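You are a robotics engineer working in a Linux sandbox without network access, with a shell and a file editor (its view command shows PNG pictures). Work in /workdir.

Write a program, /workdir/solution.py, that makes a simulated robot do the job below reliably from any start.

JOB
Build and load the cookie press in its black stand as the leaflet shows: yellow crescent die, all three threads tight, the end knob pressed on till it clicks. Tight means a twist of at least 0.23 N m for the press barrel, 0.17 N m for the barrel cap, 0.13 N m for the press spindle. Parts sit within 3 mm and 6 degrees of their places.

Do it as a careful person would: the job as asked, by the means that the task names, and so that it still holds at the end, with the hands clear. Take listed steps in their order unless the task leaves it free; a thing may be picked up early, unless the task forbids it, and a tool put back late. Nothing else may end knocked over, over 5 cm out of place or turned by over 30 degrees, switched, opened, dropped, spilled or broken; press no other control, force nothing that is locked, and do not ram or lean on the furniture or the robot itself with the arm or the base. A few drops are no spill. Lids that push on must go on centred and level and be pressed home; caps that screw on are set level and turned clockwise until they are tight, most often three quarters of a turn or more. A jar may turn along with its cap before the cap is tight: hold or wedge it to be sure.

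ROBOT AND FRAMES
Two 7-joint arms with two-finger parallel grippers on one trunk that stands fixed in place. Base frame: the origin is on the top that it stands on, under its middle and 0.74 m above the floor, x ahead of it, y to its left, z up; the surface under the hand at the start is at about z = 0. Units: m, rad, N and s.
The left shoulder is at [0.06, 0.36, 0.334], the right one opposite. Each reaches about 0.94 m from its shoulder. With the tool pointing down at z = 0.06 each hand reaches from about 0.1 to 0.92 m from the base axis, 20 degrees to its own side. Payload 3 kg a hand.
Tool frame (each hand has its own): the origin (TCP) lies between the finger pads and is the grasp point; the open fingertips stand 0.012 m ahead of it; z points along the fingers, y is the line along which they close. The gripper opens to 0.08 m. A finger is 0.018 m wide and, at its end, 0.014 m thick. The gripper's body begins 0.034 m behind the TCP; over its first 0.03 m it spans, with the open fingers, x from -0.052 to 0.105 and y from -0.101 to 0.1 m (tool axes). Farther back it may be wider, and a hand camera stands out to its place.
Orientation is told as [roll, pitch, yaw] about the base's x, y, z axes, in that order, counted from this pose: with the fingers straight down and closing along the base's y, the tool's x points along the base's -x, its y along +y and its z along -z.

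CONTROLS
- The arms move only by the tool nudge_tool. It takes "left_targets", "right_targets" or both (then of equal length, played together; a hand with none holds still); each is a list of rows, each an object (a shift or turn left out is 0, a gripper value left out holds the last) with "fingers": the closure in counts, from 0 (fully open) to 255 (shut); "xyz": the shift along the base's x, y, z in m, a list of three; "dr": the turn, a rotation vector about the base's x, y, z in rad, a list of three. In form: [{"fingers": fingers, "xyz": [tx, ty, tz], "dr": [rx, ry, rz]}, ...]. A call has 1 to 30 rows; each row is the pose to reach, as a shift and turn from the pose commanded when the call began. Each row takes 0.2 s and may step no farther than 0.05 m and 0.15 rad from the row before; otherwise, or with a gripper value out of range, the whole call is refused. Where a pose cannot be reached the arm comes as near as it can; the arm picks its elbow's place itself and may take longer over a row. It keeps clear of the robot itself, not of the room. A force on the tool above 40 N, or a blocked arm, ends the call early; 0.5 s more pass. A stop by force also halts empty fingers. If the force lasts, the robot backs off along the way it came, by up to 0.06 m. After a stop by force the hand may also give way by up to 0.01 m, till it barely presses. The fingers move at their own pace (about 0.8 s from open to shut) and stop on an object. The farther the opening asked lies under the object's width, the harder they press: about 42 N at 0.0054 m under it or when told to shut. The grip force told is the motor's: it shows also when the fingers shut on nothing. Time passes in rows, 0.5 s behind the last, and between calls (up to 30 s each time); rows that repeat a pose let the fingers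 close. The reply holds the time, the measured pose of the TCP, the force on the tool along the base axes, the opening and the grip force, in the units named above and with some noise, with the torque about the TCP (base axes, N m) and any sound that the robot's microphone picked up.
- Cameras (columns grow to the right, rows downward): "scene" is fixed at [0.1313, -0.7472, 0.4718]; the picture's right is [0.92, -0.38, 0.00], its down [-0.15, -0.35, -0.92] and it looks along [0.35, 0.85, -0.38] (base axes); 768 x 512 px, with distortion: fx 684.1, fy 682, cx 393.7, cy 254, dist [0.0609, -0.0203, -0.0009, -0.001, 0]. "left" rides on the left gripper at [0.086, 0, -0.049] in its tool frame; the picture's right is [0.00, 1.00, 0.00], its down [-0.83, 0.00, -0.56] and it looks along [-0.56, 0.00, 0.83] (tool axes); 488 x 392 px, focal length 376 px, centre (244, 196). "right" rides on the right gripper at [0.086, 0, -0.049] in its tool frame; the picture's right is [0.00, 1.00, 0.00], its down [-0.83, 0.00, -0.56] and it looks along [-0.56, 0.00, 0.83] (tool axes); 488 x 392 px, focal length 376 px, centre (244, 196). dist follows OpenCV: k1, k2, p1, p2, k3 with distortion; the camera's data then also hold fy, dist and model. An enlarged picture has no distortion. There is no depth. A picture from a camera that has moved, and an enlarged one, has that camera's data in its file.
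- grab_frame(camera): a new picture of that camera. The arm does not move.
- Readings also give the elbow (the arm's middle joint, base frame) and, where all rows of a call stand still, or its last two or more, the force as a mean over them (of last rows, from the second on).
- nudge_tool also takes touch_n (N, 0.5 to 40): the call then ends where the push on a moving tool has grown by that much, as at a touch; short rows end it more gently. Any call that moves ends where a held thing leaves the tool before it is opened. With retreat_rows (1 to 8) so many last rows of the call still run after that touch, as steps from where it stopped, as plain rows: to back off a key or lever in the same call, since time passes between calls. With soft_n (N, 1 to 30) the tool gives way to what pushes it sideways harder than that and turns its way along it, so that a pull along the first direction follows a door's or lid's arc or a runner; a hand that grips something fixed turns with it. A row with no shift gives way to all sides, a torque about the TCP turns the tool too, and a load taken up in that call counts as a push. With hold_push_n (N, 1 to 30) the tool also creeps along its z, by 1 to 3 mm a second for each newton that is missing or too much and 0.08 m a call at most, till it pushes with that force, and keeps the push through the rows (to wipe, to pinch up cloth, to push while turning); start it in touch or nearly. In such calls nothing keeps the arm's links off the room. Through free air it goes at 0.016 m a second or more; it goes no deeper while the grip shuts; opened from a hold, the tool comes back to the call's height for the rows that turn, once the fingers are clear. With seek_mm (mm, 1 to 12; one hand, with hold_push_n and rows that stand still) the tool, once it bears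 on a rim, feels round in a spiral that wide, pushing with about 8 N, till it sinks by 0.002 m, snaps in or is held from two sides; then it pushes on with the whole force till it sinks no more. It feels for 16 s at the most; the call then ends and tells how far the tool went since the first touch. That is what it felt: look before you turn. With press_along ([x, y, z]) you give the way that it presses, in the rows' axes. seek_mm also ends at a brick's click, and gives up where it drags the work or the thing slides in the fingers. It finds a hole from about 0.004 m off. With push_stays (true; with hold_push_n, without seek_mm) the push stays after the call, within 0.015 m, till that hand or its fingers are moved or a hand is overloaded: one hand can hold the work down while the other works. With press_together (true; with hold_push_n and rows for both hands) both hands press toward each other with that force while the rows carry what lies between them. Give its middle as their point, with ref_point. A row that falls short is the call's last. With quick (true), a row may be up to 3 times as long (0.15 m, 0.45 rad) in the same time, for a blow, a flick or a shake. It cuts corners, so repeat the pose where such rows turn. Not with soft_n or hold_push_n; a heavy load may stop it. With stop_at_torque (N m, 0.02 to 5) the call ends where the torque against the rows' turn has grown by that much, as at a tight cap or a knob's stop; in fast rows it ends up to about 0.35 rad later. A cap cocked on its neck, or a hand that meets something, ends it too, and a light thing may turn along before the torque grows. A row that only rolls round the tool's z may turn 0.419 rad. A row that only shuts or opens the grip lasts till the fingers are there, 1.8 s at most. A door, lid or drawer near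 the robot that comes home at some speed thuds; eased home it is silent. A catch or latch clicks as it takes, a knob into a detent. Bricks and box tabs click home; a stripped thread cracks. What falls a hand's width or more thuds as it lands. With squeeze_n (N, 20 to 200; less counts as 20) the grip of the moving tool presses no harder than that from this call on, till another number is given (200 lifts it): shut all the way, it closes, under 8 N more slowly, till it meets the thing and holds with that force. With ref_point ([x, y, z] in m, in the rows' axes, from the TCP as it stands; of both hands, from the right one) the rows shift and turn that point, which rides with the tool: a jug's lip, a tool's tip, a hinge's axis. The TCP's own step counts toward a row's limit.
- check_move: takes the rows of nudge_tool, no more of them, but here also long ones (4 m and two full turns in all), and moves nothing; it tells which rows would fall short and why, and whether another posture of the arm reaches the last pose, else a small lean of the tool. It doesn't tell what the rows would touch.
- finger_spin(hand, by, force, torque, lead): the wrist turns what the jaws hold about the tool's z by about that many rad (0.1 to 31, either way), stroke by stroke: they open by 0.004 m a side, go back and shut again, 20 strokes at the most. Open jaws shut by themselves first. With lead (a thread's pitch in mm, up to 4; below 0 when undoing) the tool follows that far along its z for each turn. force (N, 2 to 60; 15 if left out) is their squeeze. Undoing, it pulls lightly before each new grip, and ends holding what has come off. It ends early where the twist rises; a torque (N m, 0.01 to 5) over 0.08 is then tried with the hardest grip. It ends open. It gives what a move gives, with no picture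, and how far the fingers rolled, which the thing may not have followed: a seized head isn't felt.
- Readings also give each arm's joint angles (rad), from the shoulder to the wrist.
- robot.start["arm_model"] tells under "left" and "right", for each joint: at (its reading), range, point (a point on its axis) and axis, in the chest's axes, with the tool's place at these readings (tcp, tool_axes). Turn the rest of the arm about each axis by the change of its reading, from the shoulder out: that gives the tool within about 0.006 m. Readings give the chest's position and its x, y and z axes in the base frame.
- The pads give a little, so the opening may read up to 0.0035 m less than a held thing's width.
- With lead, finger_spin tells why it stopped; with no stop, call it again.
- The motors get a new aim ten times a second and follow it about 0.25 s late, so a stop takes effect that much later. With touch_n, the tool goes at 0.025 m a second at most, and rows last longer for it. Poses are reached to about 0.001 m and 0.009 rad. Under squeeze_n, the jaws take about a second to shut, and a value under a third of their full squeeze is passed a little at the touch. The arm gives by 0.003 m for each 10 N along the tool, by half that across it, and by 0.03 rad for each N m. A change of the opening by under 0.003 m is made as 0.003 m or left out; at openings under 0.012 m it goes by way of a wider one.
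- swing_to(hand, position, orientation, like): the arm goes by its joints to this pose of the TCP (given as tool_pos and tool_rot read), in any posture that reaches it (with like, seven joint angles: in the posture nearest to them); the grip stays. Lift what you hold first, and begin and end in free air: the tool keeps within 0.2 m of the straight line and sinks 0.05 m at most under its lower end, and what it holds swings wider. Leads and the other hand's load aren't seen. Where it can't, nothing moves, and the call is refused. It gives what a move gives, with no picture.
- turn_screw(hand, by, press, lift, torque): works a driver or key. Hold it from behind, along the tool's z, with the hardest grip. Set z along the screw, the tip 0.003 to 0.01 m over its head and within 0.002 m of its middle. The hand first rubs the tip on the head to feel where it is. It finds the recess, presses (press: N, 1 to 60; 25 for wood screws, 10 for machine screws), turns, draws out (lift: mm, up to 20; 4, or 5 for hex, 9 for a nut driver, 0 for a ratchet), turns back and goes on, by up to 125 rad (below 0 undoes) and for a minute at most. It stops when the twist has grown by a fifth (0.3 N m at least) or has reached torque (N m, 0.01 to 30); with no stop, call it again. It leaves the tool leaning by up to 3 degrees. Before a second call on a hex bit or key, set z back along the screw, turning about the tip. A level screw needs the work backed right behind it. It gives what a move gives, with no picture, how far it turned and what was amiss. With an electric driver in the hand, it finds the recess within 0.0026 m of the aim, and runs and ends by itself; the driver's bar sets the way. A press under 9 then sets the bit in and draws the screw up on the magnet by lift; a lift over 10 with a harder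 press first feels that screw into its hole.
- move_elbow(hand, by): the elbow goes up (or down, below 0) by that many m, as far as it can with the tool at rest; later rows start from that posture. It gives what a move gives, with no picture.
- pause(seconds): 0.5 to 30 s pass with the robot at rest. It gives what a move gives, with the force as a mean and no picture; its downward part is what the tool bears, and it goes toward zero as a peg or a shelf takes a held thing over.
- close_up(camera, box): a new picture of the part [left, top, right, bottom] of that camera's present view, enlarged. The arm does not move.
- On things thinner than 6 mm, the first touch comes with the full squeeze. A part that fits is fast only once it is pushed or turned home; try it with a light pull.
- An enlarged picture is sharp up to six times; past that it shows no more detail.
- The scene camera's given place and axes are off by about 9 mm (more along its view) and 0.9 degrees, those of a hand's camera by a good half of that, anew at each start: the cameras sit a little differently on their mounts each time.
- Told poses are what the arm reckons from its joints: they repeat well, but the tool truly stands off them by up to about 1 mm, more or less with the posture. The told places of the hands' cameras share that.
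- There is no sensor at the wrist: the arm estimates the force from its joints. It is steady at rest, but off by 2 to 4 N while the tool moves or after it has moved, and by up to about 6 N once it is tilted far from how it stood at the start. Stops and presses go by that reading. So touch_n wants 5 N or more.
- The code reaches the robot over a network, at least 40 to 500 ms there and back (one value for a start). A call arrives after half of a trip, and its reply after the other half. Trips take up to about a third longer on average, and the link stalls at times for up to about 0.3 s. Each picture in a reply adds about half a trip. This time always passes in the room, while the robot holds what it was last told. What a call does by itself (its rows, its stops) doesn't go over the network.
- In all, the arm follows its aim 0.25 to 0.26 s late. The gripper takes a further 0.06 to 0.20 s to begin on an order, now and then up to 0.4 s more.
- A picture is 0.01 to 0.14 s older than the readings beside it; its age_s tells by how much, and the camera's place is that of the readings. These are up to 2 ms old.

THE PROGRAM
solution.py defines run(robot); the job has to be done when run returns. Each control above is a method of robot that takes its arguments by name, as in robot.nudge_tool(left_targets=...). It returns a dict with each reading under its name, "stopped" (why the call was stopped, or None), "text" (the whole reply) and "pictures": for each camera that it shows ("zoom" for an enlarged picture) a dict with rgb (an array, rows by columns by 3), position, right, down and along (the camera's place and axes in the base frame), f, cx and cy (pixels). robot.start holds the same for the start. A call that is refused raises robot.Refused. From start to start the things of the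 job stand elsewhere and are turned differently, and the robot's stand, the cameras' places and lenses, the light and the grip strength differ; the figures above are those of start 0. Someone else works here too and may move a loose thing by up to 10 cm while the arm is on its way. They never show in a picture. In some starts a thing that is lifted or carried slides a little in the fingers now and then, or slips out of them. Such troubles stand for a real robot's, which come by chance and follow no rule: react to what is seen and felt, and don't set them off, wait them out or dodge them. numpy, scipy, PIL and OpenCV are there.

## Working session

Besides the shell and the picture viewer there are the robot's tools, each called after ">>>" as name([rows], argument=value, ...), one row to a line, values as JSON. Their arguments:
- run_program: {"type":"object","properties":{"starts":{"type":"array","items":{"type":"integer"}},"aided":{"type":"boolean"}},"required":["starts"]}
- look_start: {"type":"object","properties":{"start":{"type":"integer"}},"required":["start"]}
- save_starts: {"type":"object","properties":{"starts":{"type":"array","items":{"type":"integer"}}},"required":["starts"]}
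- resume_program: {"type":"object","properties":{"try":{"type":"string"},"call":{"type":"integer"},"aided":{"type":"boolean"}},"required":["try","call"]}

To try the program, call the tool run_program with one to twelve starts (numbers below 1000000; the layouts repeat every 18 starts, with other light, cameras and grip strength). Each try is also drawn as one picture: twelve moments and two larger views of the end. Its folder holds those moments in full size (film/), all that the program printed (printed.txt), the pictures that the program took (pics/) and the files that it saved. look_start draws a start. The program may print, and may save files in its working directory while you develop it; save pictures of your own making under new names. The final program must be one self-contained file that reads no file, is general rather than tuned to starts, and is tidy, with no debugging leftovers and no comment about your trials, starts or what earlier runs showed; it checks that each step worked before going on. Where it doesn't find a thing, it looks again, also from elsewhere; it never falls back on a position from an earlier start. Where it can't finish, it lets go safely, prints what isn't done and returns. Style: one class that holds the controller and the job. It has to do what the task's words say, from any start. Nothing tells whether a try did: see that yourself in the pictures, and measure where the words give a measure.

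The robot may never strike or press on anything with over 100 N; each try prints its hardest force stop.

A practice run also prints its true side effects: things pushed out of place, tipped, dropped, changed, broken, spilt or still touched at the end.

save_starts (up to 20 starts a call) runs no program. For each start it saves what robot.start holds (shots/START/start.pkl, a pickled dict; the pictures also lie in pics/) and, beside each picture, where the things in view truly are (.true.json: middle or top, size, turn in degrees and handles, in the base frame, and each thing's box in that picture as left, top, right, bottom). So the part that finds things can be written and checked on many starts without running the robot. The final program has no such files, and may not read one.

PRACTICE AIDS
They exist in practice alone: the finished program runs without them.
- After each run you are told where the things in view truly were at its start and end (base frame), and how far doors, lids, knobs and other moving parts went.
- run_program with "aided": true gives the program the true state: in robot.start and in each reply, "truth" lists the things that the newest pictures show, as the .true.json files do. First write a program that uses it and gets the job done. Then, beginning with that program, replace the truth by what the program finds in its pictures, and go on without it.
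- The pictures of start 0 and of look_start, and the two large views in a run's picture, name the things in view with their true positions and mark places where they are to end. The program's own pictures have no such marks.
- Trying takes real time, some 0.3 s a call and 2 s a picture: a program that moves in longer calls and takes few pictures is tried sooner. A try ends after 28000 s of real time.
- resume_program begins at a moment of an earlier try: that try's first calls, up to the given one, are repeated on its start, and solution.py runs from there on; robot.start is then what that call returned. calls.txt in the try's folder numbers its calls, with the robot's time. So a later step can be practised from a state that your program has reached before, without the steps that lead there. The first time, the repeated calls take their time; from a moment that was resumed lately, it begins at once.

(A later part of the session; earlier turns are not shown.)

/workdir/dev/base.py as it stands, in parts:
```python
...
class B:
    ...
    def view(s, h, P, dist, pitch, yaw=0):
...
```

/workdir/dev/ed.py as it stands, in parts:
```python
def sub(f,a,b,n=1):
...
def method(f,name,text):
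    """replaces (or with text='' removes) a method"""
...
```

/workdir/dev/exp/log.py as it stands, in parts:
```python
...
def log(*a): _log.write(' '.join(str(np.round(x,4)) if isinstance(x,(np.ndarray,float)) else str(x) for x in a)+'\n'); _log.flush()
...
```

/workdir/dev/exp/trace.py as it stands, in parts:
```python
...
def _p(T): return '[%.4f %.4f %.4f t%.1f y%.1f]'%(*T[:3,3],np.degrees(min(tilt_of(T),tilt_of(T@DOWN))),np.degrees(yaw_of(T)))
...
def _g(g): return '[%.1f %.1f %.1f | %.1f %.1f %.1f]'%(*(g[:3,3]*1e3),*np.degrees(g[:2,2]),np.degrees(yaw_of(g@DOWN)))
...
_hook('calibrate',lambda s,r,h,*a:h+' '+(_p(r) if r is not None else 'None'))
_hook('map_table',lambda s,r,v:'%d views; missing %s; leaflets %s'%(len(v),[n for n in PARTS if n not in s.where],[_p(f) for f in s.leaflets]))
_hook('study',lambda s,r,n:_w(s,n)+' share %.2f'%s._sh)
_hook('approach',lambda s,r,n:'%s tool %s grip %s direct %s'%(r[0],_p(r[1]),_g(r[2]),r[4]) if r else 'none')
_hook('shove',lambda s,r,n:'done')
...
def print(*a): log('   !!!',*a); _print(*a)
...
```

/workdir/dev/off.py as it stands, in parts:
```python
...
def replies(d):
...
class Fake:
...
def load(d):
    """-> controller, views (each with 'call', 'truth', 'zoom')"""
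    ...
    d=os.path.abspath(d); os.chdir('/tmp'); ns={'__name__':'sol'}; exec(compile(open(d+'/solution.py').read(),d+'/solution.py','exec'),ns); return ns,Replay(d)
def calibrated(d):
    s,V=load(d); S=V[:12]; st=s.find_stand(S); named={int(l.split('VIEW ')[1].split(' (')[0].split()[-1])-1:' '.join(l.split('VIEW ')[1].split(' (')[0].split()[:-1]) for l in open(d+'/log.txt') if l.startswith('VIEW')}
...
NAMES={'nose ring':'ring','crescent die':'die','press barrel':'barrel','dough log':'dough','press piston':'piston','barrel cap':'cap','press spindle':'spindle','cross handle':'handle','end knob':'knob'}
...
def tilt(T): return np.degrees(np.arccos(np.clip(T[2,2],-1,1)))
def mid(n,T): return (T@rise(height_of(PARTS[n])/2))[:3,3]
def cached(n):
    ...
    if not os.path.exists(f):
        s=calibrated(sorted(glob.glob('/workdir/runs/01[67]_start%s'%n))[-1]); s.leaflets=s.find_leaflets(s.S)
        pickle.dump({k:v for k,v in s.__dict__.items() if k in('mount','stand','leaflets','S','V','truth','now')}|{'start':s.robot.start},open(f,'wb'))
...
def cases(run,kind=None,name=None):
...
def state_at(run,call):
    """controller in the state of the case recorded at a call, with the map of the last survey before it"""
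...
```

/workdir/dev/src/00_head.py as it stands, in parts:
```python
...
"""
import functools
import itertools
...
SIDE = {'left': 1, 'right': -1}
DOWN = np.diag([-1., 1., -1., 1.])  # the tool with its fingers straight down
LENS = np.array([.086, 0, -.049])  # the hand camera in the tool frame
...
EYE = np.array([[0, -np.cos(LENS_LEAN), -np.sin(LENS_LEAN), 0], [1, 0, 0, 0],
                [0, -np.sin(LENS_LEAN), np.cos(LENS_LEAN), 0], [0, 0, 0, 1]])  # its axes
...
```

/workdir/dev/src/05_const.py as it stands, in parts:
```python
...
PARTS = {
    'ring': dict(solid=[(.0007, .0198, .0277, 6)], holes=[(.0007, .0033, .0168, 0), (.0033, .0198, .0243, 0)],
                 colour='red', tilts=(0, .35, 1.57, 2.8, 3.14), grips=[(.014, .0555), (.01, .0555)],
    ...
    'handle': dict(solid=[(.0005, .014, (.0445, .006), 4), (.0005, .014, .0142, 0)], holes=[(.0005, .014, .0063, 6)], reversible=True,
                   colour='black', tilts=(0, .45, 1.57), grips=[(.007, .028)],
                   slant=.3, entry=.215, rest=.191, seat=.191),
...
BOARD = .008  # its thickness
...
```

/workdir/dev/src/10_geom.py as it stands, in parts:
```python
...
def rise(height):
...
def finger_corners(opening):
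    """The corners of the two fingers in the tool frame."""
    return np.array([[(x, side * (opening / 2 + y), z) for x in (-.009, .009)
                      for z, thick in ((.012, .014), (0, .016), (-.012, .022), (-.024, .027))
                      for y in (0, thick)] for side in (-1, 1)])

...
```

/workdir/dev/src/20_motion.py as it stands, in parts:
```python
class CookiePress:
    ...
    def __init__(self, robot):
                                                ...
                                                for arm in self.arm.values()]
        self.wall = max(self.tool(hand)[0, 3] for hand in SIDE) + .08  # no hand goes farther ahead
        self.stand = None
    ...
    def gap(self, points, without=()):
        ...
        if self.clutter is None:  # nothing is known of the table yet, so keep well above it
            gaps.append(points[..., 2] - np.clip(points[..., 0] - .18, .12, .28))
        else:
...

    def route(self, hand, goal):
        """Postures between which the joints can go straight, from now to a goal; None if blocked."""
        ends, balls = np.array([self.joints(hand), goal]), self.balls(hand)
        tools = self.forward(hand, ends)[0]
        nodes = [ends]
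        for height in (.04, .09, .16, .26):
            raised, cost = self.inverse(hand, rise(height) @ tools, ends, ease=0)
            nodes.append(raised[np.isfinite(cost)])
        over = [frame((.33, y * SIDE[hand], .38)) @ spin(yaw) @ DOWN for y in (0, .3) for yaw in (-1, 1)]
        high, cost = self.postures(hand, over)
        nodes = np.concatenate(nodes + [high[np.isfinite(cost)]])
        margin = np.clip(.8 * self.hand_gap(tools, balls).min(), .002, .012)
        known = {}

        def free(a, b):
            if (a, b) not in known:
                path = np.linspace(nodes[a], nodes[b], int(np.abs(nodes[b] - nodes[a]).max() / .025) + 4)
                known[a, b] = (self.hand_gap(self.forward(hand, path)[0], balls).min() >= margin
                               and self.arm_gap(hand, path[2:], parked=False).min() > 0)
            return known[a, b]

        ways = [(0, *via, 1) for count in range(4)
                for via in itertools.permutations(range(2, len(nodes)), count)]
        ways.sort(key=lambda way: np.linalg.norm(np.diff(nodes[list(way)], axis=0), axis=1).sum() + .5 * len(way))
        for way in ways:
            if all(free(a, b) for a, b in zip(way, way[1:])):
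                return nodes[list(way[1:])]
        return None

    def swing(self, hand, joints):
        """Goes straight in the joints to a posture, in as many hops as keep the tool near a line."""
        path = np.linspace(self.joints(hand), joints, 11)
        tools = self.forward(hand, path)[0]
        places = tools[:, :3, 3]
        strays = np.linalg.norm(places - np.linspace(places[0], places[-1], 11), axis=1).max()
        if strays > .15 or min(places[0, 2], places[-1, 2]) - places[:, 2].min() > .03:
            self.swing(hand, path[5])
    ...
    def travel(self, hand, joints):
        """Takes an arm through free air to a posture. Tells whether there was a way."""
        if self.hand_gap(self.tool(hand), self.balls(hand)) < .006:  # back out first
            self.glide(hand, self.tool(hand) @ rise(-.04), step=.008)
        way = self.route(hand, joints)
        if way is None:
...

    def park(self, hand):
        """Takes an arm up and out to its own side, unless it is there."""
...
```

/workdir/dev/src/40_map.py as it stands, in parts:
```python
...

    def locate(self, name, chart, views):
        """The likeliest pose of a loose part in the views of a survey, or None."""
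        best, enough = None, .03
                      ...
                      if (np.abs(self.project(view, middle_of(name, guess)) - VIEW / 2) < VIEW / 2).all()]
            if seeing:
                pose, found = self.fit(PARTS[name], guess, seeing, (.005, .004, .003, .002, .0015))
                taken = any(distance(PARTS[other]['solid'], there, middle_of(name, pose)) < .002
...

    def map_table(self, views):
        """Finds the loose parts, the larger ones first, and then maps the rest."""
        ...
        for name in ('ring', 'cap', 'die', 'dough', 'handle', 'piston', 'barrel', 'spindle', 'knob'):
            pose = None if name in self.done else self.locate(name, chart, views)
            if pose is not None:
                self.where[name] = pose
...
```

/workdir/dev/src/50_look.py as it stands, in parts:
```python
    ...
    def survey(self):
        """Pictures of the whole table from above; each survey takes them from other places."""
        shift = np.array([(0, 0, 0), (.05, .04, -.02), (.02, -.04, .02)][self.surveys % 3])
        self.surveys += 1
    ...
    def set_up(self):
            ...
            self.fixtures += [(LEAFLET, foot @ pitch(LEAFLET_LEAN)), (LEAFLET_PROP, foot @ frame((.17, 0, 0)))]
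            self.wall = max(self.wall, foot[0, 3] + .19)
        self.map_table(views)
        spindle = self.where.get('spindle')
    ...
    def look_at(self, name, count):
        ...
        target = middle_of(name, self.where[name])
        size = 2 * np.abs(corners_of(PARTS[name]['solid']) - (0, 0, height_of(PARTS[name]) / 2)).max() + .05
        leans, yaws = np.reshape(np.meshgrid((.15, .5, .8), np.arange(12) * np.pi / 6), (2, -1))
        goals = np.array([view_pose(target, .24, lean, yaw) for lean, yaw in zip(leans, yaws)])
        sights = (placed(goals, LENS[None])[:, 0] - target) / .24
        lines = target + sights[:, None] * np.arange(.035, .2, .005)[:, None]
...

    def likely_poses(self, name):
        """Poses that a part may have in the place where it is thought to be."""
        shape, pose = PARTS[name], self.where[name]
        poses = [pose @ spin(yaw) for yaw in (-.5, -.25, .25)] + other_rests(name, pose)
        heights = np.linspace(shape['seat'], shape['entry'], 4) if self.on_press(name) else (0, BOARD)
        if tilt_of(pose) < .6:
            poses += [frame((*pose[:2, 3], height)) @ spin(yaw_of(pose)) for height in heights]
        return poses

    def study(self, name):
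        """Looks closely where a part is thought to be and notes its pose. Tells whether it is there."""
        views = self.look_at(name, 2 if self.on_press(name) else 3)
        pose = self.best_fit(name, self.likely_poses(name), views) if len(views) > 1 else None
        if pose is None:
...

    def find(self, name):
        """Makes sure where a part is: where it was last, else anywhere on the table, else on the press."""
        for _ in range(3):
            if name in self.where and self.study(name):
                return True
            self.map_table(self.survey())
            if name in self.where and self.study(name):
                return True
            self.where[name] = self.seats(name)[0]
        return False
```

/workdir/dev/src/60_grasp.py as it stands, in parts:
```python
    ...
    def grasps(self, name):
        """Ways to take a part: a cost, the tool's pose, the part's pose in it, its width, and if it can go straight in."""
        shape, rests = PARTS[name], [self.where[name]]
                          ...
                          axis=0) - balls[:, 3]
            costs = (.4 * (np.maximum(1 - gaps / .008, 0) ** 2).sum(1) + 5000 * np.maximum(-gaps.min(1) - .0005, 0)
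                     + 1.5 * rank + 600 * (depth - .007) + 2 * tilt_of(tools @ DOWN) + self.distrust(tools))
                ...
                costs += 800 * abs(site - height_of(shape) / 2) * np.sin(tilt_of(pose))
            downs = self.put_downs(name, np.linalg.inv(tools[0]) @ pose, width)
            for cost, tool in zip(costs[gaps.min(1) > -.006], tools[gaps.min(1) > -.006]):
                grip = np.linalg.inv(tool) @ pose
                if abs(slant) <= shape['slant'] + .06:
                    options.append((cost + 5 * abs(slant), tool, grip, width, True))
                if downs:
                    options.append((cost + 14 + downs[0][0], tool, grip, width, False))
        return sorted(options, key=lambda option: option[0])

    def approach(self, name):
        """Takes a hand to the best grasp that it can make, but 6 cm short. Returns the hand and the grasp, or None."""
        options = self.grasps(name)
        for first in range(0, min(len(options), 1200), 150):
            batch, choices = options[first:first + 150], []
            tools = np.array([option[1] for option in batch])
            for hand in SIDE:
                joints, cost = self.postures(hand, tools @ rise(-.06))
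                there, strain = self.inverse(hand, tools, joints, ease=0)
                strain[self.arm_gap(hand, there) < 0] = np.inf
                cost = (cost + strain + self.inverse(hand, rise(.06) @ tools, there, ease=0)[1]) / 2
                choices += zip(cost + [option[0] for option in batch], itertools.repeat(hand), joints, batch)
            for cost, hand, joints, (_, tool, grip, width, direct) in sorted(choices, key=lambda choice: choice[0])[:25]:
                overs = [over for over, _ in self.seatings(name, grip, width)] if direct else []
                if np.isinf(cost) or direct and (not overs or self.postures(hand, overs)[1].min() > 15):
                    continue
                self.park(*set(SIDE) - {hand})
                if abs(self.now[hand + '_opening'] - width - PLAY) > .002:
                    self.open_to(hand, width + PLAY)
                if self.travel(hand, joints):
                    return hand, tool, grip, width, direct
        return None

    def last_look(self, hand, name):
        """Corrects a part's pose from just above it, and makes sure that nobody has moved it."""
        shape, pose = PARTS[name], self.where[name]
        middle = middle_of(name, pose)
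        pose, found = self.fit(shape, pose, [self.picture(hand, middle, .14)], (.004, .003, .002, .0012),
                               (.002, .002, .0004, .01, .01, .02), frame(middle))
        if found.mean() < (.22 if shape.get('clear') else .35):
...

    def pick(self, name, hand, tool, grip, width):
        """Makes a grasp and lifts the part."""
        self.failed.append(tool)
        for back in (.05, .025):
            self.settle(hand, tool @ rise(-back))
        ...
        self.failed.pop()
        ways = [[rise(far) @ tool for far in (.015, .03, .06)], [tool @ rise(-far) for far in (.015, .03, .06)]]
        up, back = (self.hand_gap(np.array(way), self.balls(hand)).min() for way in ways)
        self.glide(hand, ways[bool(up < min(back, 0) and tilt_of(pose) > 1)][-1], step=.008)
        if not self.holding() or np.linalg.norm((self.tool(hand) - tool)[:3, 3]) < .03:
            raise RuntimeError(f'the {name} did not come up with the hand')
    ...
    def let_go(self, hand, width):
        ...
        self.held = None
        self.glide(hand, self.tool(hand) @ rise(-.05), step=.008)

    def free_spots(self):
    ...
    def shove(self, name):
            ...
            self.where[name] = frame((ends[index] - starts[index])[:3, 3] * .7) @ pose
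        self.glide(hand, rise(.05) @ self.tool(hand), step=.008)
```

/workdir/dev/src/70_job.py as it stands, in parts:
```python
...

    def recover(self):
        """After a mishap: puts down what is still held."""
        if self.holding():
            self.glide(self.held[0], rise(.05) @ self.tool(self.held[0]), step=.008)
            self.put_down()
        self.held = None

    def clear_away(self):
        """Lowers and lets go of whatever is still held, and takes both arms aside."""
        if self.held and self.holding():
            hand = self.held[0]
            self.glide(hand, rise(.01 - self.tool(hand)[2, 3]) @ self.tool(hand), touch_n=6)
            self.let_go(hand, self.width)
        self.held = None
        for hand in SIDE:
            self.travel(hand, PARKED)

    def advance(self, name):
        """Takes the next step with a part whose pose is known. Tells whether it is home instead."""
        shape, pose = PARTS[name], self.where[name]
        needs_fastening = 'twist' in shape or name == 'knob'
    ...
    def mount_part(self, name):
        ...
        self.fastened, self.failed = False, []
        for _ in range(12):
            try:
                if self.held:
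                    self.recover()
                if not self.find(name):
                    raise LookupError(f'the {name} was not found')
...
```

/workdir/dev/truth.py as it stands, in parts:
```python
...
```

View /workdir/m.png

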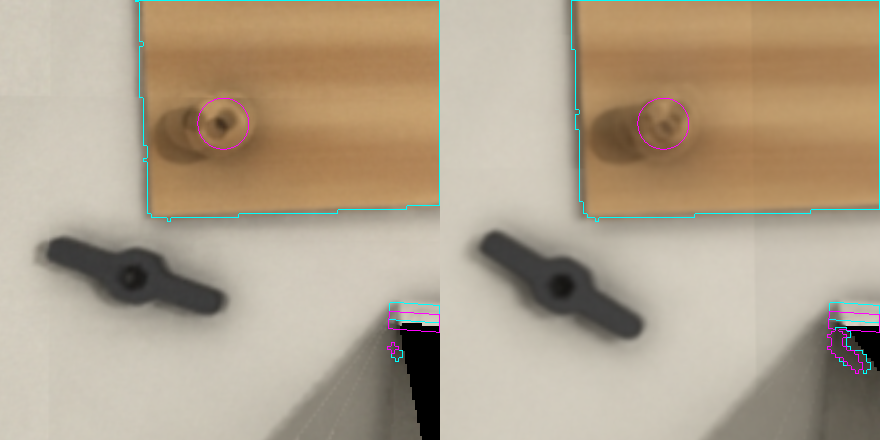

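```bash
cd /workdir; cat > dev/stat.py <<'E'
"""shares and errors of best_fit on recorded study cases:  stat.py NAMES RUNS.."""
import sys; sys.path.insert(0,'/workdir/dev')
from off import *
import time
names=sys.argv[1].split(',')
for run in sys.argv[2:]:
  for c in cases(run,'study'):
    n=c['name']; s=c['s']; V=c['views']; t=c['truth']
    if n not in names and names!=['all'] or not t: continue
    t0=time.time(); res=[]
    for p in s.likely_poses(n):
        q,f=s.fit(PARTS[n],p,V,(.006,.004,.003,.002,.0012,.0008)); res.append(((f-(.26 if n=='barrel' else .4)).sum(),f.mean(),q))
    res.sort(key=lambda r:-r[0]); sc,sh,q=res[0]
    other=[r for r in res if r[2][:3,2]@q[:3,2]<.8 and not (PARTS[n].get('reversible') and r[2][:3,2]@q[:3,2]<-.8)]
    pts=placed(q,np.array([[0,0,(p[0]+p[1])/2] for p in PARTS[n]['solid']]))
    print(run[4:],c['call'],n,'press' if s.on_press(n) else '     ','share %.2f next %.2f'%(sh,other[0][1] if other else 0),'err',((mid(n,q)-t['centre'])*1e3).round(1),'tilt %.0f/%d'%(tilt(q),t['tilt']),'%.0fs'%(time.time()-t0),flush=True)
E
python3 dev/stat.py ring,cap,handle,knob 018_start0 018_start2 018_start7 023_start1 023_start11 2>&1 | cut -c1-120
```

```text
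start0 55 ring       share 0.66 next 0.59 err [-0.8  0.7 -0.3] tilt 13/14 1s
start0 87 ring press share 0.66 next 0.55 err [-0.1 -0.1 -0.4] tilt 1/0 1s
start2 59 ring       share 0.65 next 0.56 err [-0.4  0.2 -0.6] tilt 0/0 1s
start2 94 ring press share 0.62 next 0.52 err [-0.2  0.6 -0.5] tilt 1/0 1s
start2 368 cap       share 0.72 next 0.20 err [-0.6  0.7 -0.2] tilt 0/0 1s
start2 408 cap press share 0.63 next 0.25 err [-0.1  0.5  0. ] tilt 1/0 1s
start2 461 handle       share 0.62 next 0.44 err [-0.5  0.2  0.5] tilt 171/9 1s
start2 497 handle press share 0.58 next 0.29 err [-0.5  0.2 -0. ] tilt 180/0 1s
start2 503 knob       share 0.62 next 0.47 err [-0.8  0.4 -1.6] tilt 1/0 1s
start2 540 knob press share 0.65 next 0.48 err [ 0.2  0.3 -1.2] tilt 1/0 1s
start7 64 ring       share 0.64 next 0.56 err [-0.5 -0.1 -0.4] tilt 0/0 1s
start7 102 ring press share 0.66 next 0.58 err [-0.1  0.  -0.2] tilt 1/0 1s
start7 393 cap       share 0.75 next 0.27 err [-0.2 -0.1 -0.2] tilt 0/0 1s
start7 427 cap press share 0.77 next 0.29 err [-0.1  0.2 -0.1] tilt 0/0 1s
start7 476 handle       share 0.62 next 0.31 err [-0.2 -0.2  0.3] tilt 180/0 1s
start7 511 handle press share 0.56 next 0.42 err [ 0.1 -0.1  0.5] tilt 180/0 1s
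start7 517 knob       share 0.63 next 0.47 err [-0.5 -0.4 -1.5] tilt 2/0 1s
start7 554 knob press share 0.67 next 0.48 err [-0.3  0.  -0.7] tilt 1/0 1s
start1 102 ring       share 0.60 next 0.55 err [ 0.8 -0.4  0.2] tilt 1/0 1s
start1 136 ring press share 0.57 next 0.55 err [1.1 0.1 0.1] tilt 1/0 1s
start11 64 ring       share 0.65 next 0.57 err [ 0.4 -0.   0.5] tilt 11/11 1s
start11 88 ring press share 0.62 next 0.54 err [ 0.2  0.1 -0.5] tilt 1/0 1s
start11 361 cap       share 0.73 next 0.25 err [-0.  -0.2 -0.1] tilt 0/0 1s
start11 392 cap press share 0.71 next 0.25 err [ 0.  -0.5  0.3] tilt 0/0 1s
start11 437 handle       share 0.56 next 0.17 err [-0.5 -0.1  0.4] tilt 180/0 1s
start11 462 handle press share 0.56 next 0.38 err [-0.4 -0.6 -0.2] tilt 180/0 1s
start11 468 knob       share 0.77 next 0.57 err [-0.2  0.2 -0.2] tilt 179/180 0s
start11 496 knob       share 0.38 next 0.35 err [-0.   0.1 -2. ] tilt 3/88 0s
start11 532 knob       share 0.65 next 0.46 err [ 0.6 -0.6 -0.3] tilt 88/88 1s
start11 561 knob       share 0.69 next 0.44 err [ 0.1 -0.7 -0.3] tilt 87/88 0s
start11 571 knob       share 0.06 next 0.06 err [39.3 89.7 -2.2] tilt 0/180 0s
start11 605 knob       share 0.71 next 0.62 err [-0.5 -0.3 -0.2] tilt 180/180 0s
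start11 617 knob       share 0.70 next 0.59 err [-0.2 -0.2 -0. ] tilt 179/180 0s
start11 644 knob       share 0.37 next 0.35 err [-0.6  0.8 -2.6] tilt 5/88 0s
start11 679 knob       share 0.65 next 0.49 err [ 0.4 -0.6 -0.5] tilt 88/88 0s
start11 706 knob       share 0.64 next 0.44 err [ 0.  -0.6 -0.2] tilt 89/88 0s
start11 734 knob       share 0.69 next 0.43 err [ 0.1 -0.1 -0.5] tilt 88/88 0s
start11 765 knob press share 0.56 next 0.45 err [ 0.4 -0.6 -0.9] tilt 4/0 1s
```

```bash
cd /workdir; python3 dev/stat.py die,barrel,dough,piston,spindle 018_start0 018_start2 018_start7 023_start10 023_start11 2>&1 | cut -c1-120 | sort -k3,3 -s
```

```text
start0 140 barrel       share 0.09 next 0.09 err [-86.7 -23.2   9. ] tilt 95/93 1s
start0 176 barrel       share 0.37 next 0.28 err [-0.7  0.5  0.5] tilt 93/93 1s
start0 215 barrel       share 0.38 next 0.22 err [ 0.5  0.9 -1. ] tilt 1/0 1s
start0 249 barrel       share 0.40 next 0.32 err [ 1.2  0.4 -0.3] tilt 0/0 1s
start0 290 barrel press share 0.46 next 0.33 err [-0.3  0.6 -1. ] tilt 0/0 1s
start2 197 barrel       share 0.35 next 0.24 err [-0.3 -0.4  0.1] tilt 96/97 1s
start2 235 barrel       share 0.32 next 0.21 err [-0.2  0.  -0.8] tilt 0/0 1s
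start2 272 barrel press share 0.38 next 0.24 err [-0.5  0.4 -0.5] tilt 0/0 1s
start7 169 barrel       share 0.43 next 0.32 err [-0.  -0.5 -0.8] tilt 0/0 1s
start7 206 barrel press share 0.43 next 0.33 err [-0.2 -0.2  0.4] tilt 1/0 1s
start10 186 barrel       share 0.38 next 0.26 err [-0.3  0.4  0.8] tilt 93/93 1s
start10 221 barrel       share 0.37 next 0.22 err [-0.4 -0.3 -2. ] tilt 1/0 2s
start10 252 barrel press share 0.39 next 0.31 err [-0.7  0.1 -0.7] tilt 1/0 1s
start11 132 barrel       share 0.37 next 0.27 err [-0.2 -0.3 -0.1] tilt 92/93 1s
start11 161 barrel       share 0.38 next 0.30 err [-0.7 -0.3  0.7] tilt 92/93 1s
start11 184 barrel       share 0.39 next 0.29 err [-0.1 -0.3  0.5] tilt 93/93 1s
start11 212 barrel       share 0.37 next 0.15 err [-0.1 -0.1 -1.1] tilt 0/0 1s
start11 237 barrel press share 0.40 next 0.26 err [ 0.  -0.6  0.4] tilt 0/0 1s
start0 93 die       share 0.81 next 0.00 err [-0.2  0.6 -0.2] tilt 1/0 0s
start0 134 die press share 0.79 next 0.00 err [-0.8  0.2 -0.3] tilt 178/0 0s
start2 100 die       share 0.70 next 0.00 err [ 0.   0.7 -0.2] tilt 1/0 0s
start2 142 die       share 0.71 next 0.00 err [ 0.2  0.6 -0.3] tilt 1/0 0s
start2 188 die press share 0.79 next 0.00 err [-0.1  0.1 -0.4] tilt 2/0 0s
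start7 108 die       share 0.76 next 0.00 err [ 0.6  0.2 -0.2] tilt 1/0 0s
start7 143 die press share 0.76 next 0.00 err [ 0.3 -0.5 -0.3] tilt 3/0 0s
start7 163 die press share 0.74 next 0.00 err [-0.7  0.2 -0.2] tilt 2/0 0s
start10 138 die       share 0.81 next 0.00 err [ 0.1  0.1 -0.1] tilt 1/0 0s
start10 153 die       share 0.72 next 0.00 err [ 0.2 -0.1  0. ] tilt 1/0 0s
start10 177 die press share 0.85 next 0.00 err [ 0.7  0.7 -0.5] tilt 3/0 0s
start11 94 die       share 0.72 next 0.00 err [ 0.  -0.1 -0.1] tilt 0/0 0s
start11 123 die press share 0.77 next 0.00 err [ 0.9  1.  -0.5] tilt 4/0 0s
start0 296 dough       share 0.58 next 0.16 err [ 0.1  0.5 -0.5] tilt 0/0 0s
start0 321 dough       share 0.45 next 0.18 err [-0.1 -0.1 -1.2] tilt 1/0 0s
start2 278 dough       share 0.61 next 0.13 err [-0.5  0.3 -0.9] tilt 0/0 0s
start2 310 dough press share 0.70 next 0.00 err [ 0.1 -0.8 -1.1] tilt 2/0 0s
start7 212 dough       share 0.64 next 0.24 err [ 0.8 -0.3 -0.1] tilt 90/91 0s
start7 246 dough       share 0.63 next 0.20 err [-0.4 -0.1 -0.6] tilt 0/180 0s
start7 281 dough press share 0.70 next 0.00 err [ 0.3 -0.5  0.4] tilt 178/180 0s
start10 258 dough       share 0.58 next 0.20 err [-0.2  0.4 -0.2] tilt 0/0 0s
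start10 296 dough press share 0.76 next 0.00 err [ 0.5 -0.4 -0.6] tilt 1/0 0s
start11 243 dough       share 0.60 next 0.22 err [-0.8 -0.1 -0.5] tilt 91/91 0s
start11 280 dough       share 0.57 next 0.14 err [-0.2  0.1 -0.6] tilt 0/180 0s
start11 319 dough press share 0.66 next 0.00 err [-0.1 -1.2 -0.7] tilt 2/180 0s
start2 320 piston       share 0.80 next 0.31 err [-0.1  0.1 -0.9] tilt 0/0 0s
start2 358 piston press share 0.66 next 0.29 err [-0.2 -0.4 -0.4] tilt 0/0 0s
start7 290 piston       share 0.78 next 0.29 err [ 0.2 -0.3 -0.3] tilt 17/17 0s
start7 345 piston       share 0.77 next 0.29 err [-0.1 -0.1 -1.1] tilt 13/13 0s
start7 384 piston press share 0.81 next 0.34 err [ 0.2 -0.2 -0.2] tilt 0/0 0s
start10 305 piston       share 0.80 next 0.23 err [ 0.   0.3 -0.8] tilt 0/0 0s
start10 352 piston       share 0.84 next 0.22 err [-0.4 -0.  -0.7] tilt 0/0 0s
start10 381 piston press share 0.80 next 0.32 err [ 0.3  0.6 -0.6] tilt 0/0 0s
start11 328 piston       share 0.69 next 0.23 err [ 0.3 -0.  -0.6] tilt 0/0 0s
start11 355 piston press share 0.75 next 0.27 err [ 0.2  0.2 -0.7] tilt 0/0 0s
start2 417 spindle       share 0.51 next 0.28 err [ 0.1  0.5 -1.1] tilt 0/0 1s
start2 455 spindle press share 0.60 next 0.47 err [-0.1  0.3 -1.7] tilt 0/0 1s
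start7 433 spindle       share 0.56 next 0.38 err [-0.1 -0.1 -1.2] tilt 0/0 1s
start7 470 spindle press share 0.67 next 0.47 err [-0.3  0.  -1.1] tilt 0/0 1s
start10 435 spindle       share 0.50 next 0.32 err [ 0.4  0.7 -0.8] tilt 0/0 1s
start10 462 spindle press share 0.60 next 0.44 err [ 0.3  0.7 -1.2] tilt 0/0 1s
start11 402 spindle       share 0.54 next 0.34 err [-0.1 -0.3 -1.2] tilt 0/0 1s
start11 431 spindle press share 0.67 next 0.43 err [ 0.2 -0.3 -1.4] tilt 0/0 1s
```

```bash
cd /workdir; cat > /tmp/e.py <<'E'
import sys; sys.path.insert(0,'/workdir/dev')
from ed import *
# A. motion
sub('20_motion.py',"for hand in SIDE) + .08  # no hand","for hand in SIDE) + .06  # no hand")
sub('20_motion.py',"np.clip(points[..., 0] - .18, .12, .28)","np.clip(points[..., 0] - .26, .13, .28)")
method('20_motion.py','route','''
    def route(self, hand, goal):
        """Postures between which the joints can go straight, from now to a goal; None if blocked."""
        ends, balls = np.array([self.joints(hand), goal]), self.balls(hand)
        tools = self.forward(hand, ends)[0]
        nodes = [ends]
        for shift in ((0, 0, .04), (0, 0, .09), (0, 0, .16), (0, 0, .26), (-.07, 0, .06)):
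            shifted, cost = self.inverse(hand, frame(shift) @ tools, ends, ease=0)
            nodes.append(shifted[np.isfinite(cost)])
        over = [frame((.33, y * SIDE[hand], .38)) @ spin(yaw) @ DOWN for y in (0, .3) for yaw in (-1, 1)]
        high, cost = self.postures(hand, over)
        nodes = np.concatenate(nodes + [high[np.isfinite(cost)]])

        def room(path):
            """The room to spare in each posture, and where the hand's balls are."""
            poses = self.forward(hand, path)[0]
            return (np.minimum(self.hand_gap(poses, balls) - .012, self.arm_gap(hand, path, parked=False)),
                    placed(poses, balls[::7, :3]))

        room_at_ends, at_ends = room(ends)

        @functools.cache
        def free(a, b):
            spare, places = room(np.linspace(nodes[a], nodes[b], int(np.abs(nodes[b] - nodes[a]).max() / .025) + 4))
            away = np.linalg.norm(places[:, None] - at_ends, axis=-1).max(-1)
            as_tight = room_at_ends - .001 + .3 * np.maximum(away - .05, 0)  # only near an end that is tight itself
            return (spare >= np.minimum(as_tight.min(1), 0)).all()

        ways = [(0, *via, 1) for count in range(4)
                for via in itertools.permutations(range(2, len(nodes)), count)]
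        ways.sort(key=lambda way: np.linalg.norm(np.diff(nodes[list(way)], axis=0), axis=1).sum() + .5 * len(way))
        for way in ways:
            if all(free(a, b) for a, b in zip(way, way[1:])):
                return nodes[list(way[1:])]
        return None
''')
sub('20_motion.py',"""        if self.hand_gap(self.tool(hand), self.balls(hand)) < .006:  # back out first
            self.glide(hand, self.tool(hand) @ rise(-.04), step=.008)
""","")
sub('20_motion.py','''    def park(self, hand):''','''    def withdraw(self, hand):
        """Takes a hand 6 cm back along its fingers, or with a load straight up; the other way if there is more room."""
        tool, balls = self.tool(hand), hand_balls(self.now[hand + '_opening'])
        ways = [[tool @ rise(-far), rise(far) @ tool] for far in (.015, .03, .06)]
        gaps = np.minimum(self.hand_gap(np.array(ways), balls).min(0), 0)
        way = np.argmax(gaps + (0, .001 if self.held else -.001))
        if gaps[way] > min(self.hand_gap(tool, balls), 0) - .003:
            self.glide(hand, ways[-1][way], step=.008)

    def park(self, hand):''')
# B. looking
sub('50_look.py',"(0, 0, 0), (.05, .04, -.02), (.02, -.04, .02)","(0, 0, 0), (-.02, .04, .02), (.02, -.04, .02)")
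method('50_look.py','calibrate','''
    def look_round(self, target, size, count, lean, ranges, hands=tuple(SIDE), without=()):
        """Enlarged pictures of a place, each from another side: at about that lean, and the first range if possible."""
        aways, leans, yaws = np.reshape(np.meshgrid(ranges, lean * np.array([.3, .9, 1.45]),
                                                    np.arange(12) * np.pi / 6), (3, -1))
        goals = np.array([view_pose(target, *view) for view in zip(aways, leans, yaws)])
        sights = (placed(goals, LENS[None])[:, 0] - target) / aways[:, None]
        cost = 3 * np.abs(leans - lean) + 5 * (aways != ranges[0])
        if self.clutter is not None:
            cost += 8 * (self.gap(target + sights[:, None] * np.arange(.035, .2, .005)[:, None], without).min(1) < .005)
        views = []
        for _ in range(count):
            choice = self.reach(goals, cost, hands)
            if choice:
                views.append(self.picture(choice[0], target, size))
                cost = cost + 10 * np.maximum(1 - np.linalg.norm(sights - sights[choice[1]], axis=1) / lean / 1.6, 0)
        return views

    def calibrate(self, hand, stand, survey):
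        """Looks at the stand from all round to learn how a camera sits. Returns the stand's pose or None."""
        views = [view for view in survey if view['hand'] == hand]
        for count, ranges in ((3, (.39, .34)), (4, (.26, .3))):
            views += self.look_round(stand, .14, count, .3, ranges, [hand])
        return self.fit_mount(hand, views, stand)
''')
sub('50_look.py',"""            self.wall = max(self.wall, foot[0, 3] + .19)
""","""        self.wall = max((foot[0, 3] + .19 for foot in self.leaflets), default=self.wall)
""")
method('50_look.py','look_at','')
method('50_look.py','likely_poses','''
    def likely_poses(self, name):
        """Poses that a part may have in the place where it is thought to be."""
        shape, pose = PARTS[name], self.where[name]
        place, rests = middle_of(name, pose)[:2], [rest for rest, _ in templates(name)[::2]]
        poses = [pose, reversed_pose(name, pose)]
        poses += [frame((*place, max(underside_of(name, pose), BOARD / 2))) @ rest for rest in rests]
        if self.on_press(name):
            poses += [frame((*place, height)) @ rest for rest in rests if tilt_of(rest) < .1
                      for height in np.linspace(shape['seat'], shape['entry'], 4)]
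        return poses
''')
sub('50_look.py',"""        views = self.look_at(name, 2 if self.on_press(name) else 3)
""","""        size = 2 * np.abs(corners_of(PARTS[name]['solid']) - (0, 0, height_of(PARTS[name]) / 2)).max() + .05
        views = self.look_round(middle_of(name, self.where[name]), size, 2 if self.on_press(name) else 3, .55,
                                (.24, .36), without=[name, *self.done])
""")
method('50_look.py','find','''
    def find(self, name):
        """Makes sure where a part is: where it was last, else anywhere on the table, else on the press."""
        for _ in range(3):
            if name in self.where and self.study(name):
                return True
            views, wrong = self.survey(), []
            while len(wrong) < 3:
                self.map_table(views, {name: wrong})
                if name not in self.where:
                    break
                wrong.append(middle_of(name, self.where[name]))
                if self.study(name):
                    return True
            self.where[name] = self.seats(name)[0]
        return False
''')
sub('35_fit.py',"else .4\n","else .44\n")
sub('40_map.py','''    def locate(self, name, chart, views):
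        """The likeliest pose of a loose part in the views of a survey, or None."""''','''    def locate(self, name, chart, views, wrong):
        """The likeliest pose of a loose part in the views of a survey, leaving out some wrong places; or None."""''')
sub('40_map.py',"""            if seeing:
""","""            if seeing and all(np.linalg.norm(middle_of(name, guess) - place) > .025 for place in wrong):
""")
sub('40_map.py',"def map_table(self, views):","def map_table(self, views, wrong=()):")
sub('40_map.py',"self.locate(name, chart, views)\n","self.locate(name, chart, views, dict(wrong).get(name, []))\n")
import re
p='/workdir/dev/src/10_geom.py'; s=open(p).read(); s=re.sub(r'def other_rests.*?\n\n\n','',s,flags=re.S); open(p,'w').write(s)
# D. grasps
sub('10_geom.py',"for x in (-.009, .009)\n","for x in (-.009, 0, .009)\n")
sub('10_geom.py','"""The corners of the two fingers in the tool frame."""','"""Points on the edges of the two fingers in the tool frame."""')
sub('05_const.py',"grips=[(.007, .028)]","grips=[(.007, .028), (.0115, .028)]")
sub('60_grasp.py',"costs = (.4 * (np.maximum","costs = (.3 * (np.maximum")
sub('60_grasp.py',"""            downs = self.put_downs(name, np.linalg.inv(tools[0]) @ pose, width)
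            for cost, tool in zip(costs[gaps.min(1) > -.006], tools[gaps.min(1) > -.006]):
                grip = np.linalg.inv(tool) @ pose
                if abs(slant) <= shape['slant'] + .06:
                    options.append((cost + 5 * abs(slant), tool, grip, width, True))
                if downs:
                    options.append((cost + 14 + downs[0][0], tool, grip, width, False))
""","""            grip = np.linalg.inv(tools[0]) @ pose
            downs = self.put_downs(name, grip, width)
            overs = [over for over, _ in self.seatings(name, grip, width)] if abs(slant) < shape['slant'] + .06 else []
            for cost, tool in zip(costs[gaps.min(1) > -.004], tools[gaps.min(1) > -.004]):
                if overs:
                    options.append((cost + 5 * abs(slant), tool, width, overs))
                if downs:
                    options.append((cost + 14 + downs[0][0], tool, width, []))
""")
sub('60_grasp.py','''"""Ways to take a part: a cost, the tool's pose, the part's pose in it, its width, and if it can go straight in."""''','''"""Ways to take a part: a cost, the tool's pose, the part's width, and the tool's poses over the press.

        Without any such poses, the part has to be put down and taken anew.
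        """''')
method('60_grasp.py','approach','''
    def approach(self, name):
        """Takes a hand to the best grasp that it can make, but 6 cm short. Returns the hand and the grasp, or None."""
        options, choices, at_press, blocked = self.grasps(name), [], {}, 0
        while (options or choices) and blocked < 20:
            if options and (not choices or choices[0][0] > options[0][0] + 4):  # better ones may yet come
                batch, options = options[:150], options[150:]
                tools = np.array([option[1] for option in batch])
                for hand in SIDE:
                    joints, cost = self.postures(hand, tools @ rise(-.06))
                    there, strain = self.inverse(hand, tools, joints, ease=0)
                    strain[self.arm_gap(hand, there) < 0] = np.inf
                    cost = (cost + strain + self.inverse(hand, rise(.06) @ tools, there, ease=0)[1]) / 2
                    choices += zip(cost + [option[0] for option in batch], itertools.repeat(hand), joints, batch)
                choices = sorted((choice for choice in choices if np.isfinite(choice[0])), key=lambda choice: choice[0])
                continue
            _, hand, joints, (_, tool, width, overs) = choices.pop(0)
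            if overs and (hand, id(overs)) not in at_press:
                at_press[hand, id(overs)] = overs, self.postures(hand, overs)[1].min()
            if overs and at_press[hand, id(overs)][1] > 15:
                continue
            self.park(*set(SIDE) - {hand})
            if abs(self.now[hand + '_opening'] - width - PLAY) > .002:
                self.open_to(hand, width + PLAY)
            if self.travel(hand, joints):
                return hand, tool, width, bool(overs)
            blocked += 1
        return None
''')
sub('60_grasp.py','''    def pick(self, name, hand, tool, grip, width):
        """Makes a grasp and lifts the part."""
        self.failed.append(tool)
''','''    def pick(self, name, hand, tool, width):
        """Makes a grasp and lifts the part."""
        grip = np.linalg.inv(tool) @ self.where[name]
        self.failed.append(tool)
''')
sub('60_grasp.py',"""        ways = [[rise(far) @ tool for far in (.015, .03, .06)], [tool @ rise(-far) for far in (.015, .03, .06)]]
        up, back = (self.hand_gap(np.array(way), self.balls(hand)).min() for way in ways)
        self.glide(hand, ways[bool(up < min(back, 0) and tilt_of(pose) > 1)][-1], step=.008)
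""","""        self.withdraw(hand)
""")
sub('60_grasp.py',"""        self.glide(hand, self.tool(hand) @ rise(-.05), step=.008)
""","""        self.withdraw(hand)
""")
sub('60_grasp.py',"""        self.glide(hand, rise(.05) @ self.tool(hand), step=.008)""","""        self.withdraw(hand)""")
# F
method('70_job.py','recover','''
    def recover(self):
        """After a mishap: takes the hands out from among the things, and puts down what is still held."""
        if self.held and not self.holding():
            self.held = None
        for hand in SIDE:
            if self.hand_gap(self.tool(hand), self.balls(hand)) < .03:
                self.withdraw(hand)
        if self.held:
            self.put_down()
''')
method('70_job.py','clear_away','''
    def clear_away(self):
        """Sets down whatever is still held, and takes both arms aside."""
        with contextlib.suppress(RuntimeError, self.robot.Refused):
            self.recover()
        if self.held:  # there is no way to a free spot, so it goes down where it is
            hand, name, grip = self.held
            self.glide(hand, rise(-underside_of(name, self.tool(hand) @ grip)) @ self.tool(hand), touch_n=6)
            self.let_go(hand, self.width)
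        for hand in SIDE:
            with contextlib.suppress(RuntimeError):
                self.park(hand)
''')
sub('00_head.py',"import functools","import contextlib\nimport functools")
sub('70_job.py',"""        for _ in range(12):
            try:
                if self.held:
                    self.recover()
""","""        for _ in range(20):
            try:
                self.recover()
""")
sub('/workdir/dev/exp/trace.py',"""'%s tool %s grip %s direct %s'%(r[0],_p(r[1]),_g(r[2]),r[4]) if r else 'none'""","""'%s tool %s grip %s direct %s'%(r[0],_p(r[1]),_g(np.linalg.inv(r[1])@s.where[n]),r[3]) if r else 'none'""")
sub('/workdir/dev/exp/trace.py',"lambda s,r,v:'%d views","lambda s,r,v,*a:'%d views")
E
python3 /tmp/e.py; cat >> dev/off.py <<'E'
class Mock:
    """kinematic stand-in: moves perfectly, takes no pictures"""
    Refused=Refused
    def __init__(m,s): m.s=s; m.start=s.robot.start; m.log=[]; s.robot=m; s.picture=lambda h,*a:{'hand':h,'tool':s.tool(h)}
    def _set(m,h,q):
        T=m.s.forward(h,np.array([q]))[0][0]
        return dict(m.s.now,**{h+'_joint angles':list(q),h+'_tool_pos':list(T[:3,3]),h+'_tool_rot':list(Rotation.from_matrix((T@DOWN)[:3,:3]).as_euler('xyz')),'stopped':None})
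    def swing_to(m,hand,position,orientation,like): m.log.append((hand,position)); return m._set(hand,like)
    def nudge_tool(m,**k):
        h='left' if 'left_targets' in k else 'right'; r=k[h+'_targets'][-1]; T=m.s.tool(h); G=frame(T[:3,3]+r.get('xyz',0))@frame(turn=r.get('dr',(0,0,0)))@frame(-T[:3,3])@T
        now=m._set(h,m.s.inverse(h,G[None],m.s.joints(h)[None],ease=0)[0][0])
        if 'fingers' in r: now[h+'_opening']=.08*(1-r['fingers']/255)
        return now
    def pause(m,**k): return m.s.now
def pose_of(n,t,az=0):
    return frame(t['centre'],np.radians(t['tilt'])*np.array([np.cos(az),np.sin(az),0]))@rise(-height_of(PARTS[n])/2)
E
cat > /tmp/a.py <<'E'
import sys,time; sys.path.insert(0,'/workdir/dev')
from off import *
def lean(v): 
    e=(v['tool']@EYE)[:3,2]; return '%s(%.2f %+.1f z%.2f)'%(v['hand'][0],np.arccos(-e[2]),np.arctan2(e[1],e[0]),placed(v['tool'],LENS[None])[0,2])
for run,st in (('023_start1',(.33,-.02,0)),('023_start5',(.33,.08,0)),('023_start10',(.23,.03,0)),('023_start11',(.28,.03,0))):
    r=Fake(); r.start=replies('/workdir/runs/'+run)[0][2]; s=CookiePress(r); m=Mock(s); st=np.array(st); t0=time.time()
    for h in SIDE: s.glide(h,rise(max(.4-s.tool(h)[2,3],0))@s.tool(h))
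    print(run,'wall',s.wall,[len(s.survey()) for _ in range(3)],time.time()-t0)
    s.fit_mount=lambda h,v,st:v
    for h in SIDE: m.log=[]; print(' '.join(lean(v) for v in s.calibrate(h,st,[])),len(m.log))
E
python3 /tmp/a.py
```

```text
023_start1 wall 0.6047 [12, 12, 8] 4.172011613845825
l(0.27 -0.5 z0.38) l(0.27 +3.1 z0.38) l(0.44 -2.1 z0.35) l(0.27 -1.6 z0.25) l(0.44 -0.0 z0.24) l(0.44 +3.1 z0.24) l(0.44 +2.1 z0.24) 7
r(0.27 +1.6 z0.38) r(0.43 -3.1 z0.35) r(0.27 -1.0 z0.38) r(0.27 -0.5 z0.25) r(0.27 +2.1 z0.25) r(0.44 +1.0 z0.24) r(0.43 -2.6 z0.24) 12
023_start5 wall 0.6093 [12, 12, 8] 3.976086139678955
l(0.27 +0.0 z0.38) l(0.27 -2.1 z0.38) l(0.43 +2.6 z0.35) l(0.27 -1.0 z0.25) l(0.43 +0.5 z0.24) l(0.43 -2.6 z0.24) l(0.44 +2.6 z0.24) 7
r(0.27 +2.1 z0.38) r(0.27 -0.5 z0.38) r(0.44 -2.6 z0.35) r(0.27 +1.6 z0.25) r(0.43 +0.0 z0.24) r(0.43 -3.1 z0.24) r(0.43 -1.6 z0.24) 11
023_start10 wall 0.5831999999999999 [8, 12, 8] 3.792905569076538
l(0.27 -0.5 z0.38) l(0.43 +2.6 z0.35) l(0.44 -2.1 z0.35) l(0.27 -1.0 z0.25) l(0.43 -2.6 z0.24) l(0.43 +0.5 z0.24) l(0.44 +2.1 z0.24) 7
r(0.27 +2.1 z0.38) r(0.27 -0.5 z0.38) r(0.44 -2.6 z0.35) r(0.27 +1.6 z0.25) r(0.43 +0.0 z0.24) r(0.44 -3.1 z0.24) r(0.44 -2.1 z0.24) 10
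023_start11 wall 0.6575 [12, 12, 12] 4.4849724769592285
l(0.27 -0.5 z0.38) l(0.44 -2.6 z0.35) l(0.44 +2.1 z0.35) l(0.27 -1.0 z0.25) l(0.44 +0.5 z0.24) l(0.44 -2.6 z0.24) l(0.44 +2.1 z0.24) 7
r(0.27 +2.1 z0.38) r(0.27 -0.5 z0.38) r(0.44 -2.6 z0.35) r(0.27 +1.6 z0.25) r(0.43 -0.0 z0.24) r(0.44 +3.1 z0.24) r(0.43 -2.1 z0.24) 12
```

```bash
cd /workdir; cat > /tmp/e.py <<'E'
import sys; sys.path.insert(0,'/workdir/dev')
from ed import *
sub('20_motion.py',"self.wall = max(self.tool(hand)[0, 3] for hand in SIDE) + .06  # no hand goes farther ahead","self.wall = max(.54, *(self.tool(hand)[0, 3] for hand in SIDE)) + .07  # no hand goes farther ahead")
sub('50_look.py',"(0, 0, 0), (-.02, .04, .02), (.02, -.04, .02)","(0, 0, 0), (-.02, .04, .02), (0, -.04, .02)")
E
python3 /tmp/e.py; cat > /tmp/a.py <<'E'
import sys,time; sys.path.insert(0,'/workdir/dev')
from off import *
for n in range(18):
    r=Fake(); r.start=pickle.load(open('/workdir/shots/%d/start.pkl'%n,'rb')); s=CookiePress(r); m=Mock(s); t0=time.time()
    t=json.load(open(sorted(glob.glob('/workdir/shots/%d/pics/*scene*.true.json'%n))[0])); t=t if isinstance(t,list) else t['things']
    for h in SIDE: s.glide(h,rise(max(.4-s.tool(h)[2,3],0))@s.tool(h))
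    print(n,'wall %.3f'%s.wall,[len(s.survey()) for _ in range(3)],[x['centre'][0] for x in t if 'leaflet' in x['name']],end=' | ')
E
python3 /tmp/a.py
```

```text
0 wall 0.733 [12, 12, 12] [0.574] | 1 wall 0.615 [12, 12, 12] [0.582] | 2 wall 0.622 [12, 12, 12] [0.599] | 3 wall 0.697 [12, 12, 12] [0.523] | 4 wall 0.616 [12, 12, 12] [0.544] | 5 wall 0.619 [12, 12, 12] [0.601] | 6 wall 0.668 [12, 12, 12] [0.583] | 7 wall 0.736 [12, 12, 12] [0.598] | 8 wall 0.645 [12, 12, 12] [0.544] | 9 wall 0.610 [12, 12, 12] [0.529] | 10 wall 0.610 [12, 12, 12] [0.454] | 11 wall 0.667 [12, 12, 12] [0.56] | 12 wall 0.658 [12, 12, 12] [0.528] | 13 wall 0.644 [12, 12, 12] [0.589] | 14 wall 0.696 [12, 12, 12] [0.562] | 15 wall 0.677 [12, 12, 12] [0.518] | 16 wall 0.643 [12, 12, 12] [0.606] | 17 wall 0.653 [12, 12, 12] [0.597] | 
```

```bash
cd /workdir; cat >> dev/off.py <<'E'
def show_approach(s,n):
    t0=time.time(); s.pic=s.picture; m=Mock(s); o=s.grasps(n); r=s.approach(n)
    if not r: print(n,'options',len(o),'none','%.0fs'%(time.time()-t0)); return
    g=np.linalg.inv(r[1])@s.where[n]; c=[x[0] for x in o if np.allclose(x[1],r[1]) and bool(x[3])==r[3]][0]
    print(n,'options',len(o),'best %.1f chosen %.1f'%(o[0][0],c),r[0],'tool',r[1][:3,3],'tilt %.0f slant %.0f'%(tilt(r[1]@DOWN),tilt(DOWN@g)),'direct',r[3],'gap %.4f'%s.hand_gap(r[1],hand_balls(r[2]+PLAY),[n]),'%.0fs'%(time.time()-t0),flush=True); return r
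import time
E
cat > /tmp/a.py <<'E'
import sys,time; sys.path.insert(0,'/workdir/dev')
from off import *
for run,n,calls in (('023_start11','knob',(468,532,561,679,706)),('023_start10','handle',(468,515,584,680)),('023_start1','barrel',(184,254,303))):
    for call in calls:
        s,c=state_at(run,call); s.where[n]=s.best_fit(n,s.likely_poses(n),c['views']); print(call,end=' '); show_approach(s,n)
s,c=state_at('023_start10',755); s.where['knob']=s.found['knob']; print(mid('knob',s.where['knob']),tilt(s.where['knob']))
m=Mock(s); V=s.look_round(mid('knob',s.where['knob']),.07,3,.55,(.24,.36),without=['knob']); print([(v['hand'],placed(v['tool'],LENS[None])[0]) for v in V])
show_approach(s,'knob')
E
python3 /tmp/a.py
```

```text
468 knob options 184 best 39.9 chosen 41.1 left tool [ 0.239  -0.3351  0.0167] tilt 20 slant 160 direct False gap 0.0001 2s
532 knob options 115 best 28.3 chosen 36.0 left tool [ 0.2834 -0.1122  0.0243] tilt 23 slant 110 direct False gap 0.0017 5s
561 knob options 151 best 19.3 chosen 29.1 left tool [ 0.3091 -0.1535  0.0268] tilt 17 slant 80 direct False gap -0.0018 5s
679 knob options 118 best 23.3 chosen 36.1 left tool [ 0.2962 -0.1152  0.0241] tilt 23 slant 110 direct False gap 0.0015 5s
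706 knob options 174 none 25s
468 handle options 8 best 15.9 chosen 15.9 left tool [ 0.3119 -0.2929  0.0243] tilt 28 slant 0 direct True gap -0.0025 1s
515 handle options 38 best 4.4 chosen 4.6 left tool [ 0.3161 -0.2992  0.0238] tilt 19 slant 0 direct True gap 0.0006 1s
584 handle options 62 best 3.5 chosen 3.5 left tool [ 0.3278 -0.3122  0.0212] tilt 0 slant 0 direct True gap 0.0011 1s
680 handle options 87 best 1.9 chosen 1.9 left tool [ 0.3328 -0.3186  0.0185] tilt 0 slant 0 direct True gap 0.0020 1s
184 barrel options 16 best 29.5 chosen 29.5 left tool [0.4069 0.3563 0.0319] tilt 32 slant 80 direct False gap -0.0024 4s
254 barrel options 64 best 23.7 chosen 26.0 left tool [0.4215 0.3641 0.0326] tilt 34 slant 80 direct False gap -0.0016 3s
303 barrel options 136 best 16.6 chosen 16.6 left tool [0.5081 0.2649 0.03  ] tilt 42 slant 50 direct False gap 0.0037 4s
[ 0.0714 -0.1609  0.0087] 20.77985050740153
[('left', array([ 0.2945, -0.0321,  0.2601])), ('right', array([ 0.0418, -0.2121,  0.3638])), ('right', array([0.2002, 0.0622, 0.2601]))]
knob options 238 best 2.6 chosen 4.6 left tool [ 0.0763 -0.1612  0.0149] tilt 41 slant 20 direct True gap -0.0001 5s
```

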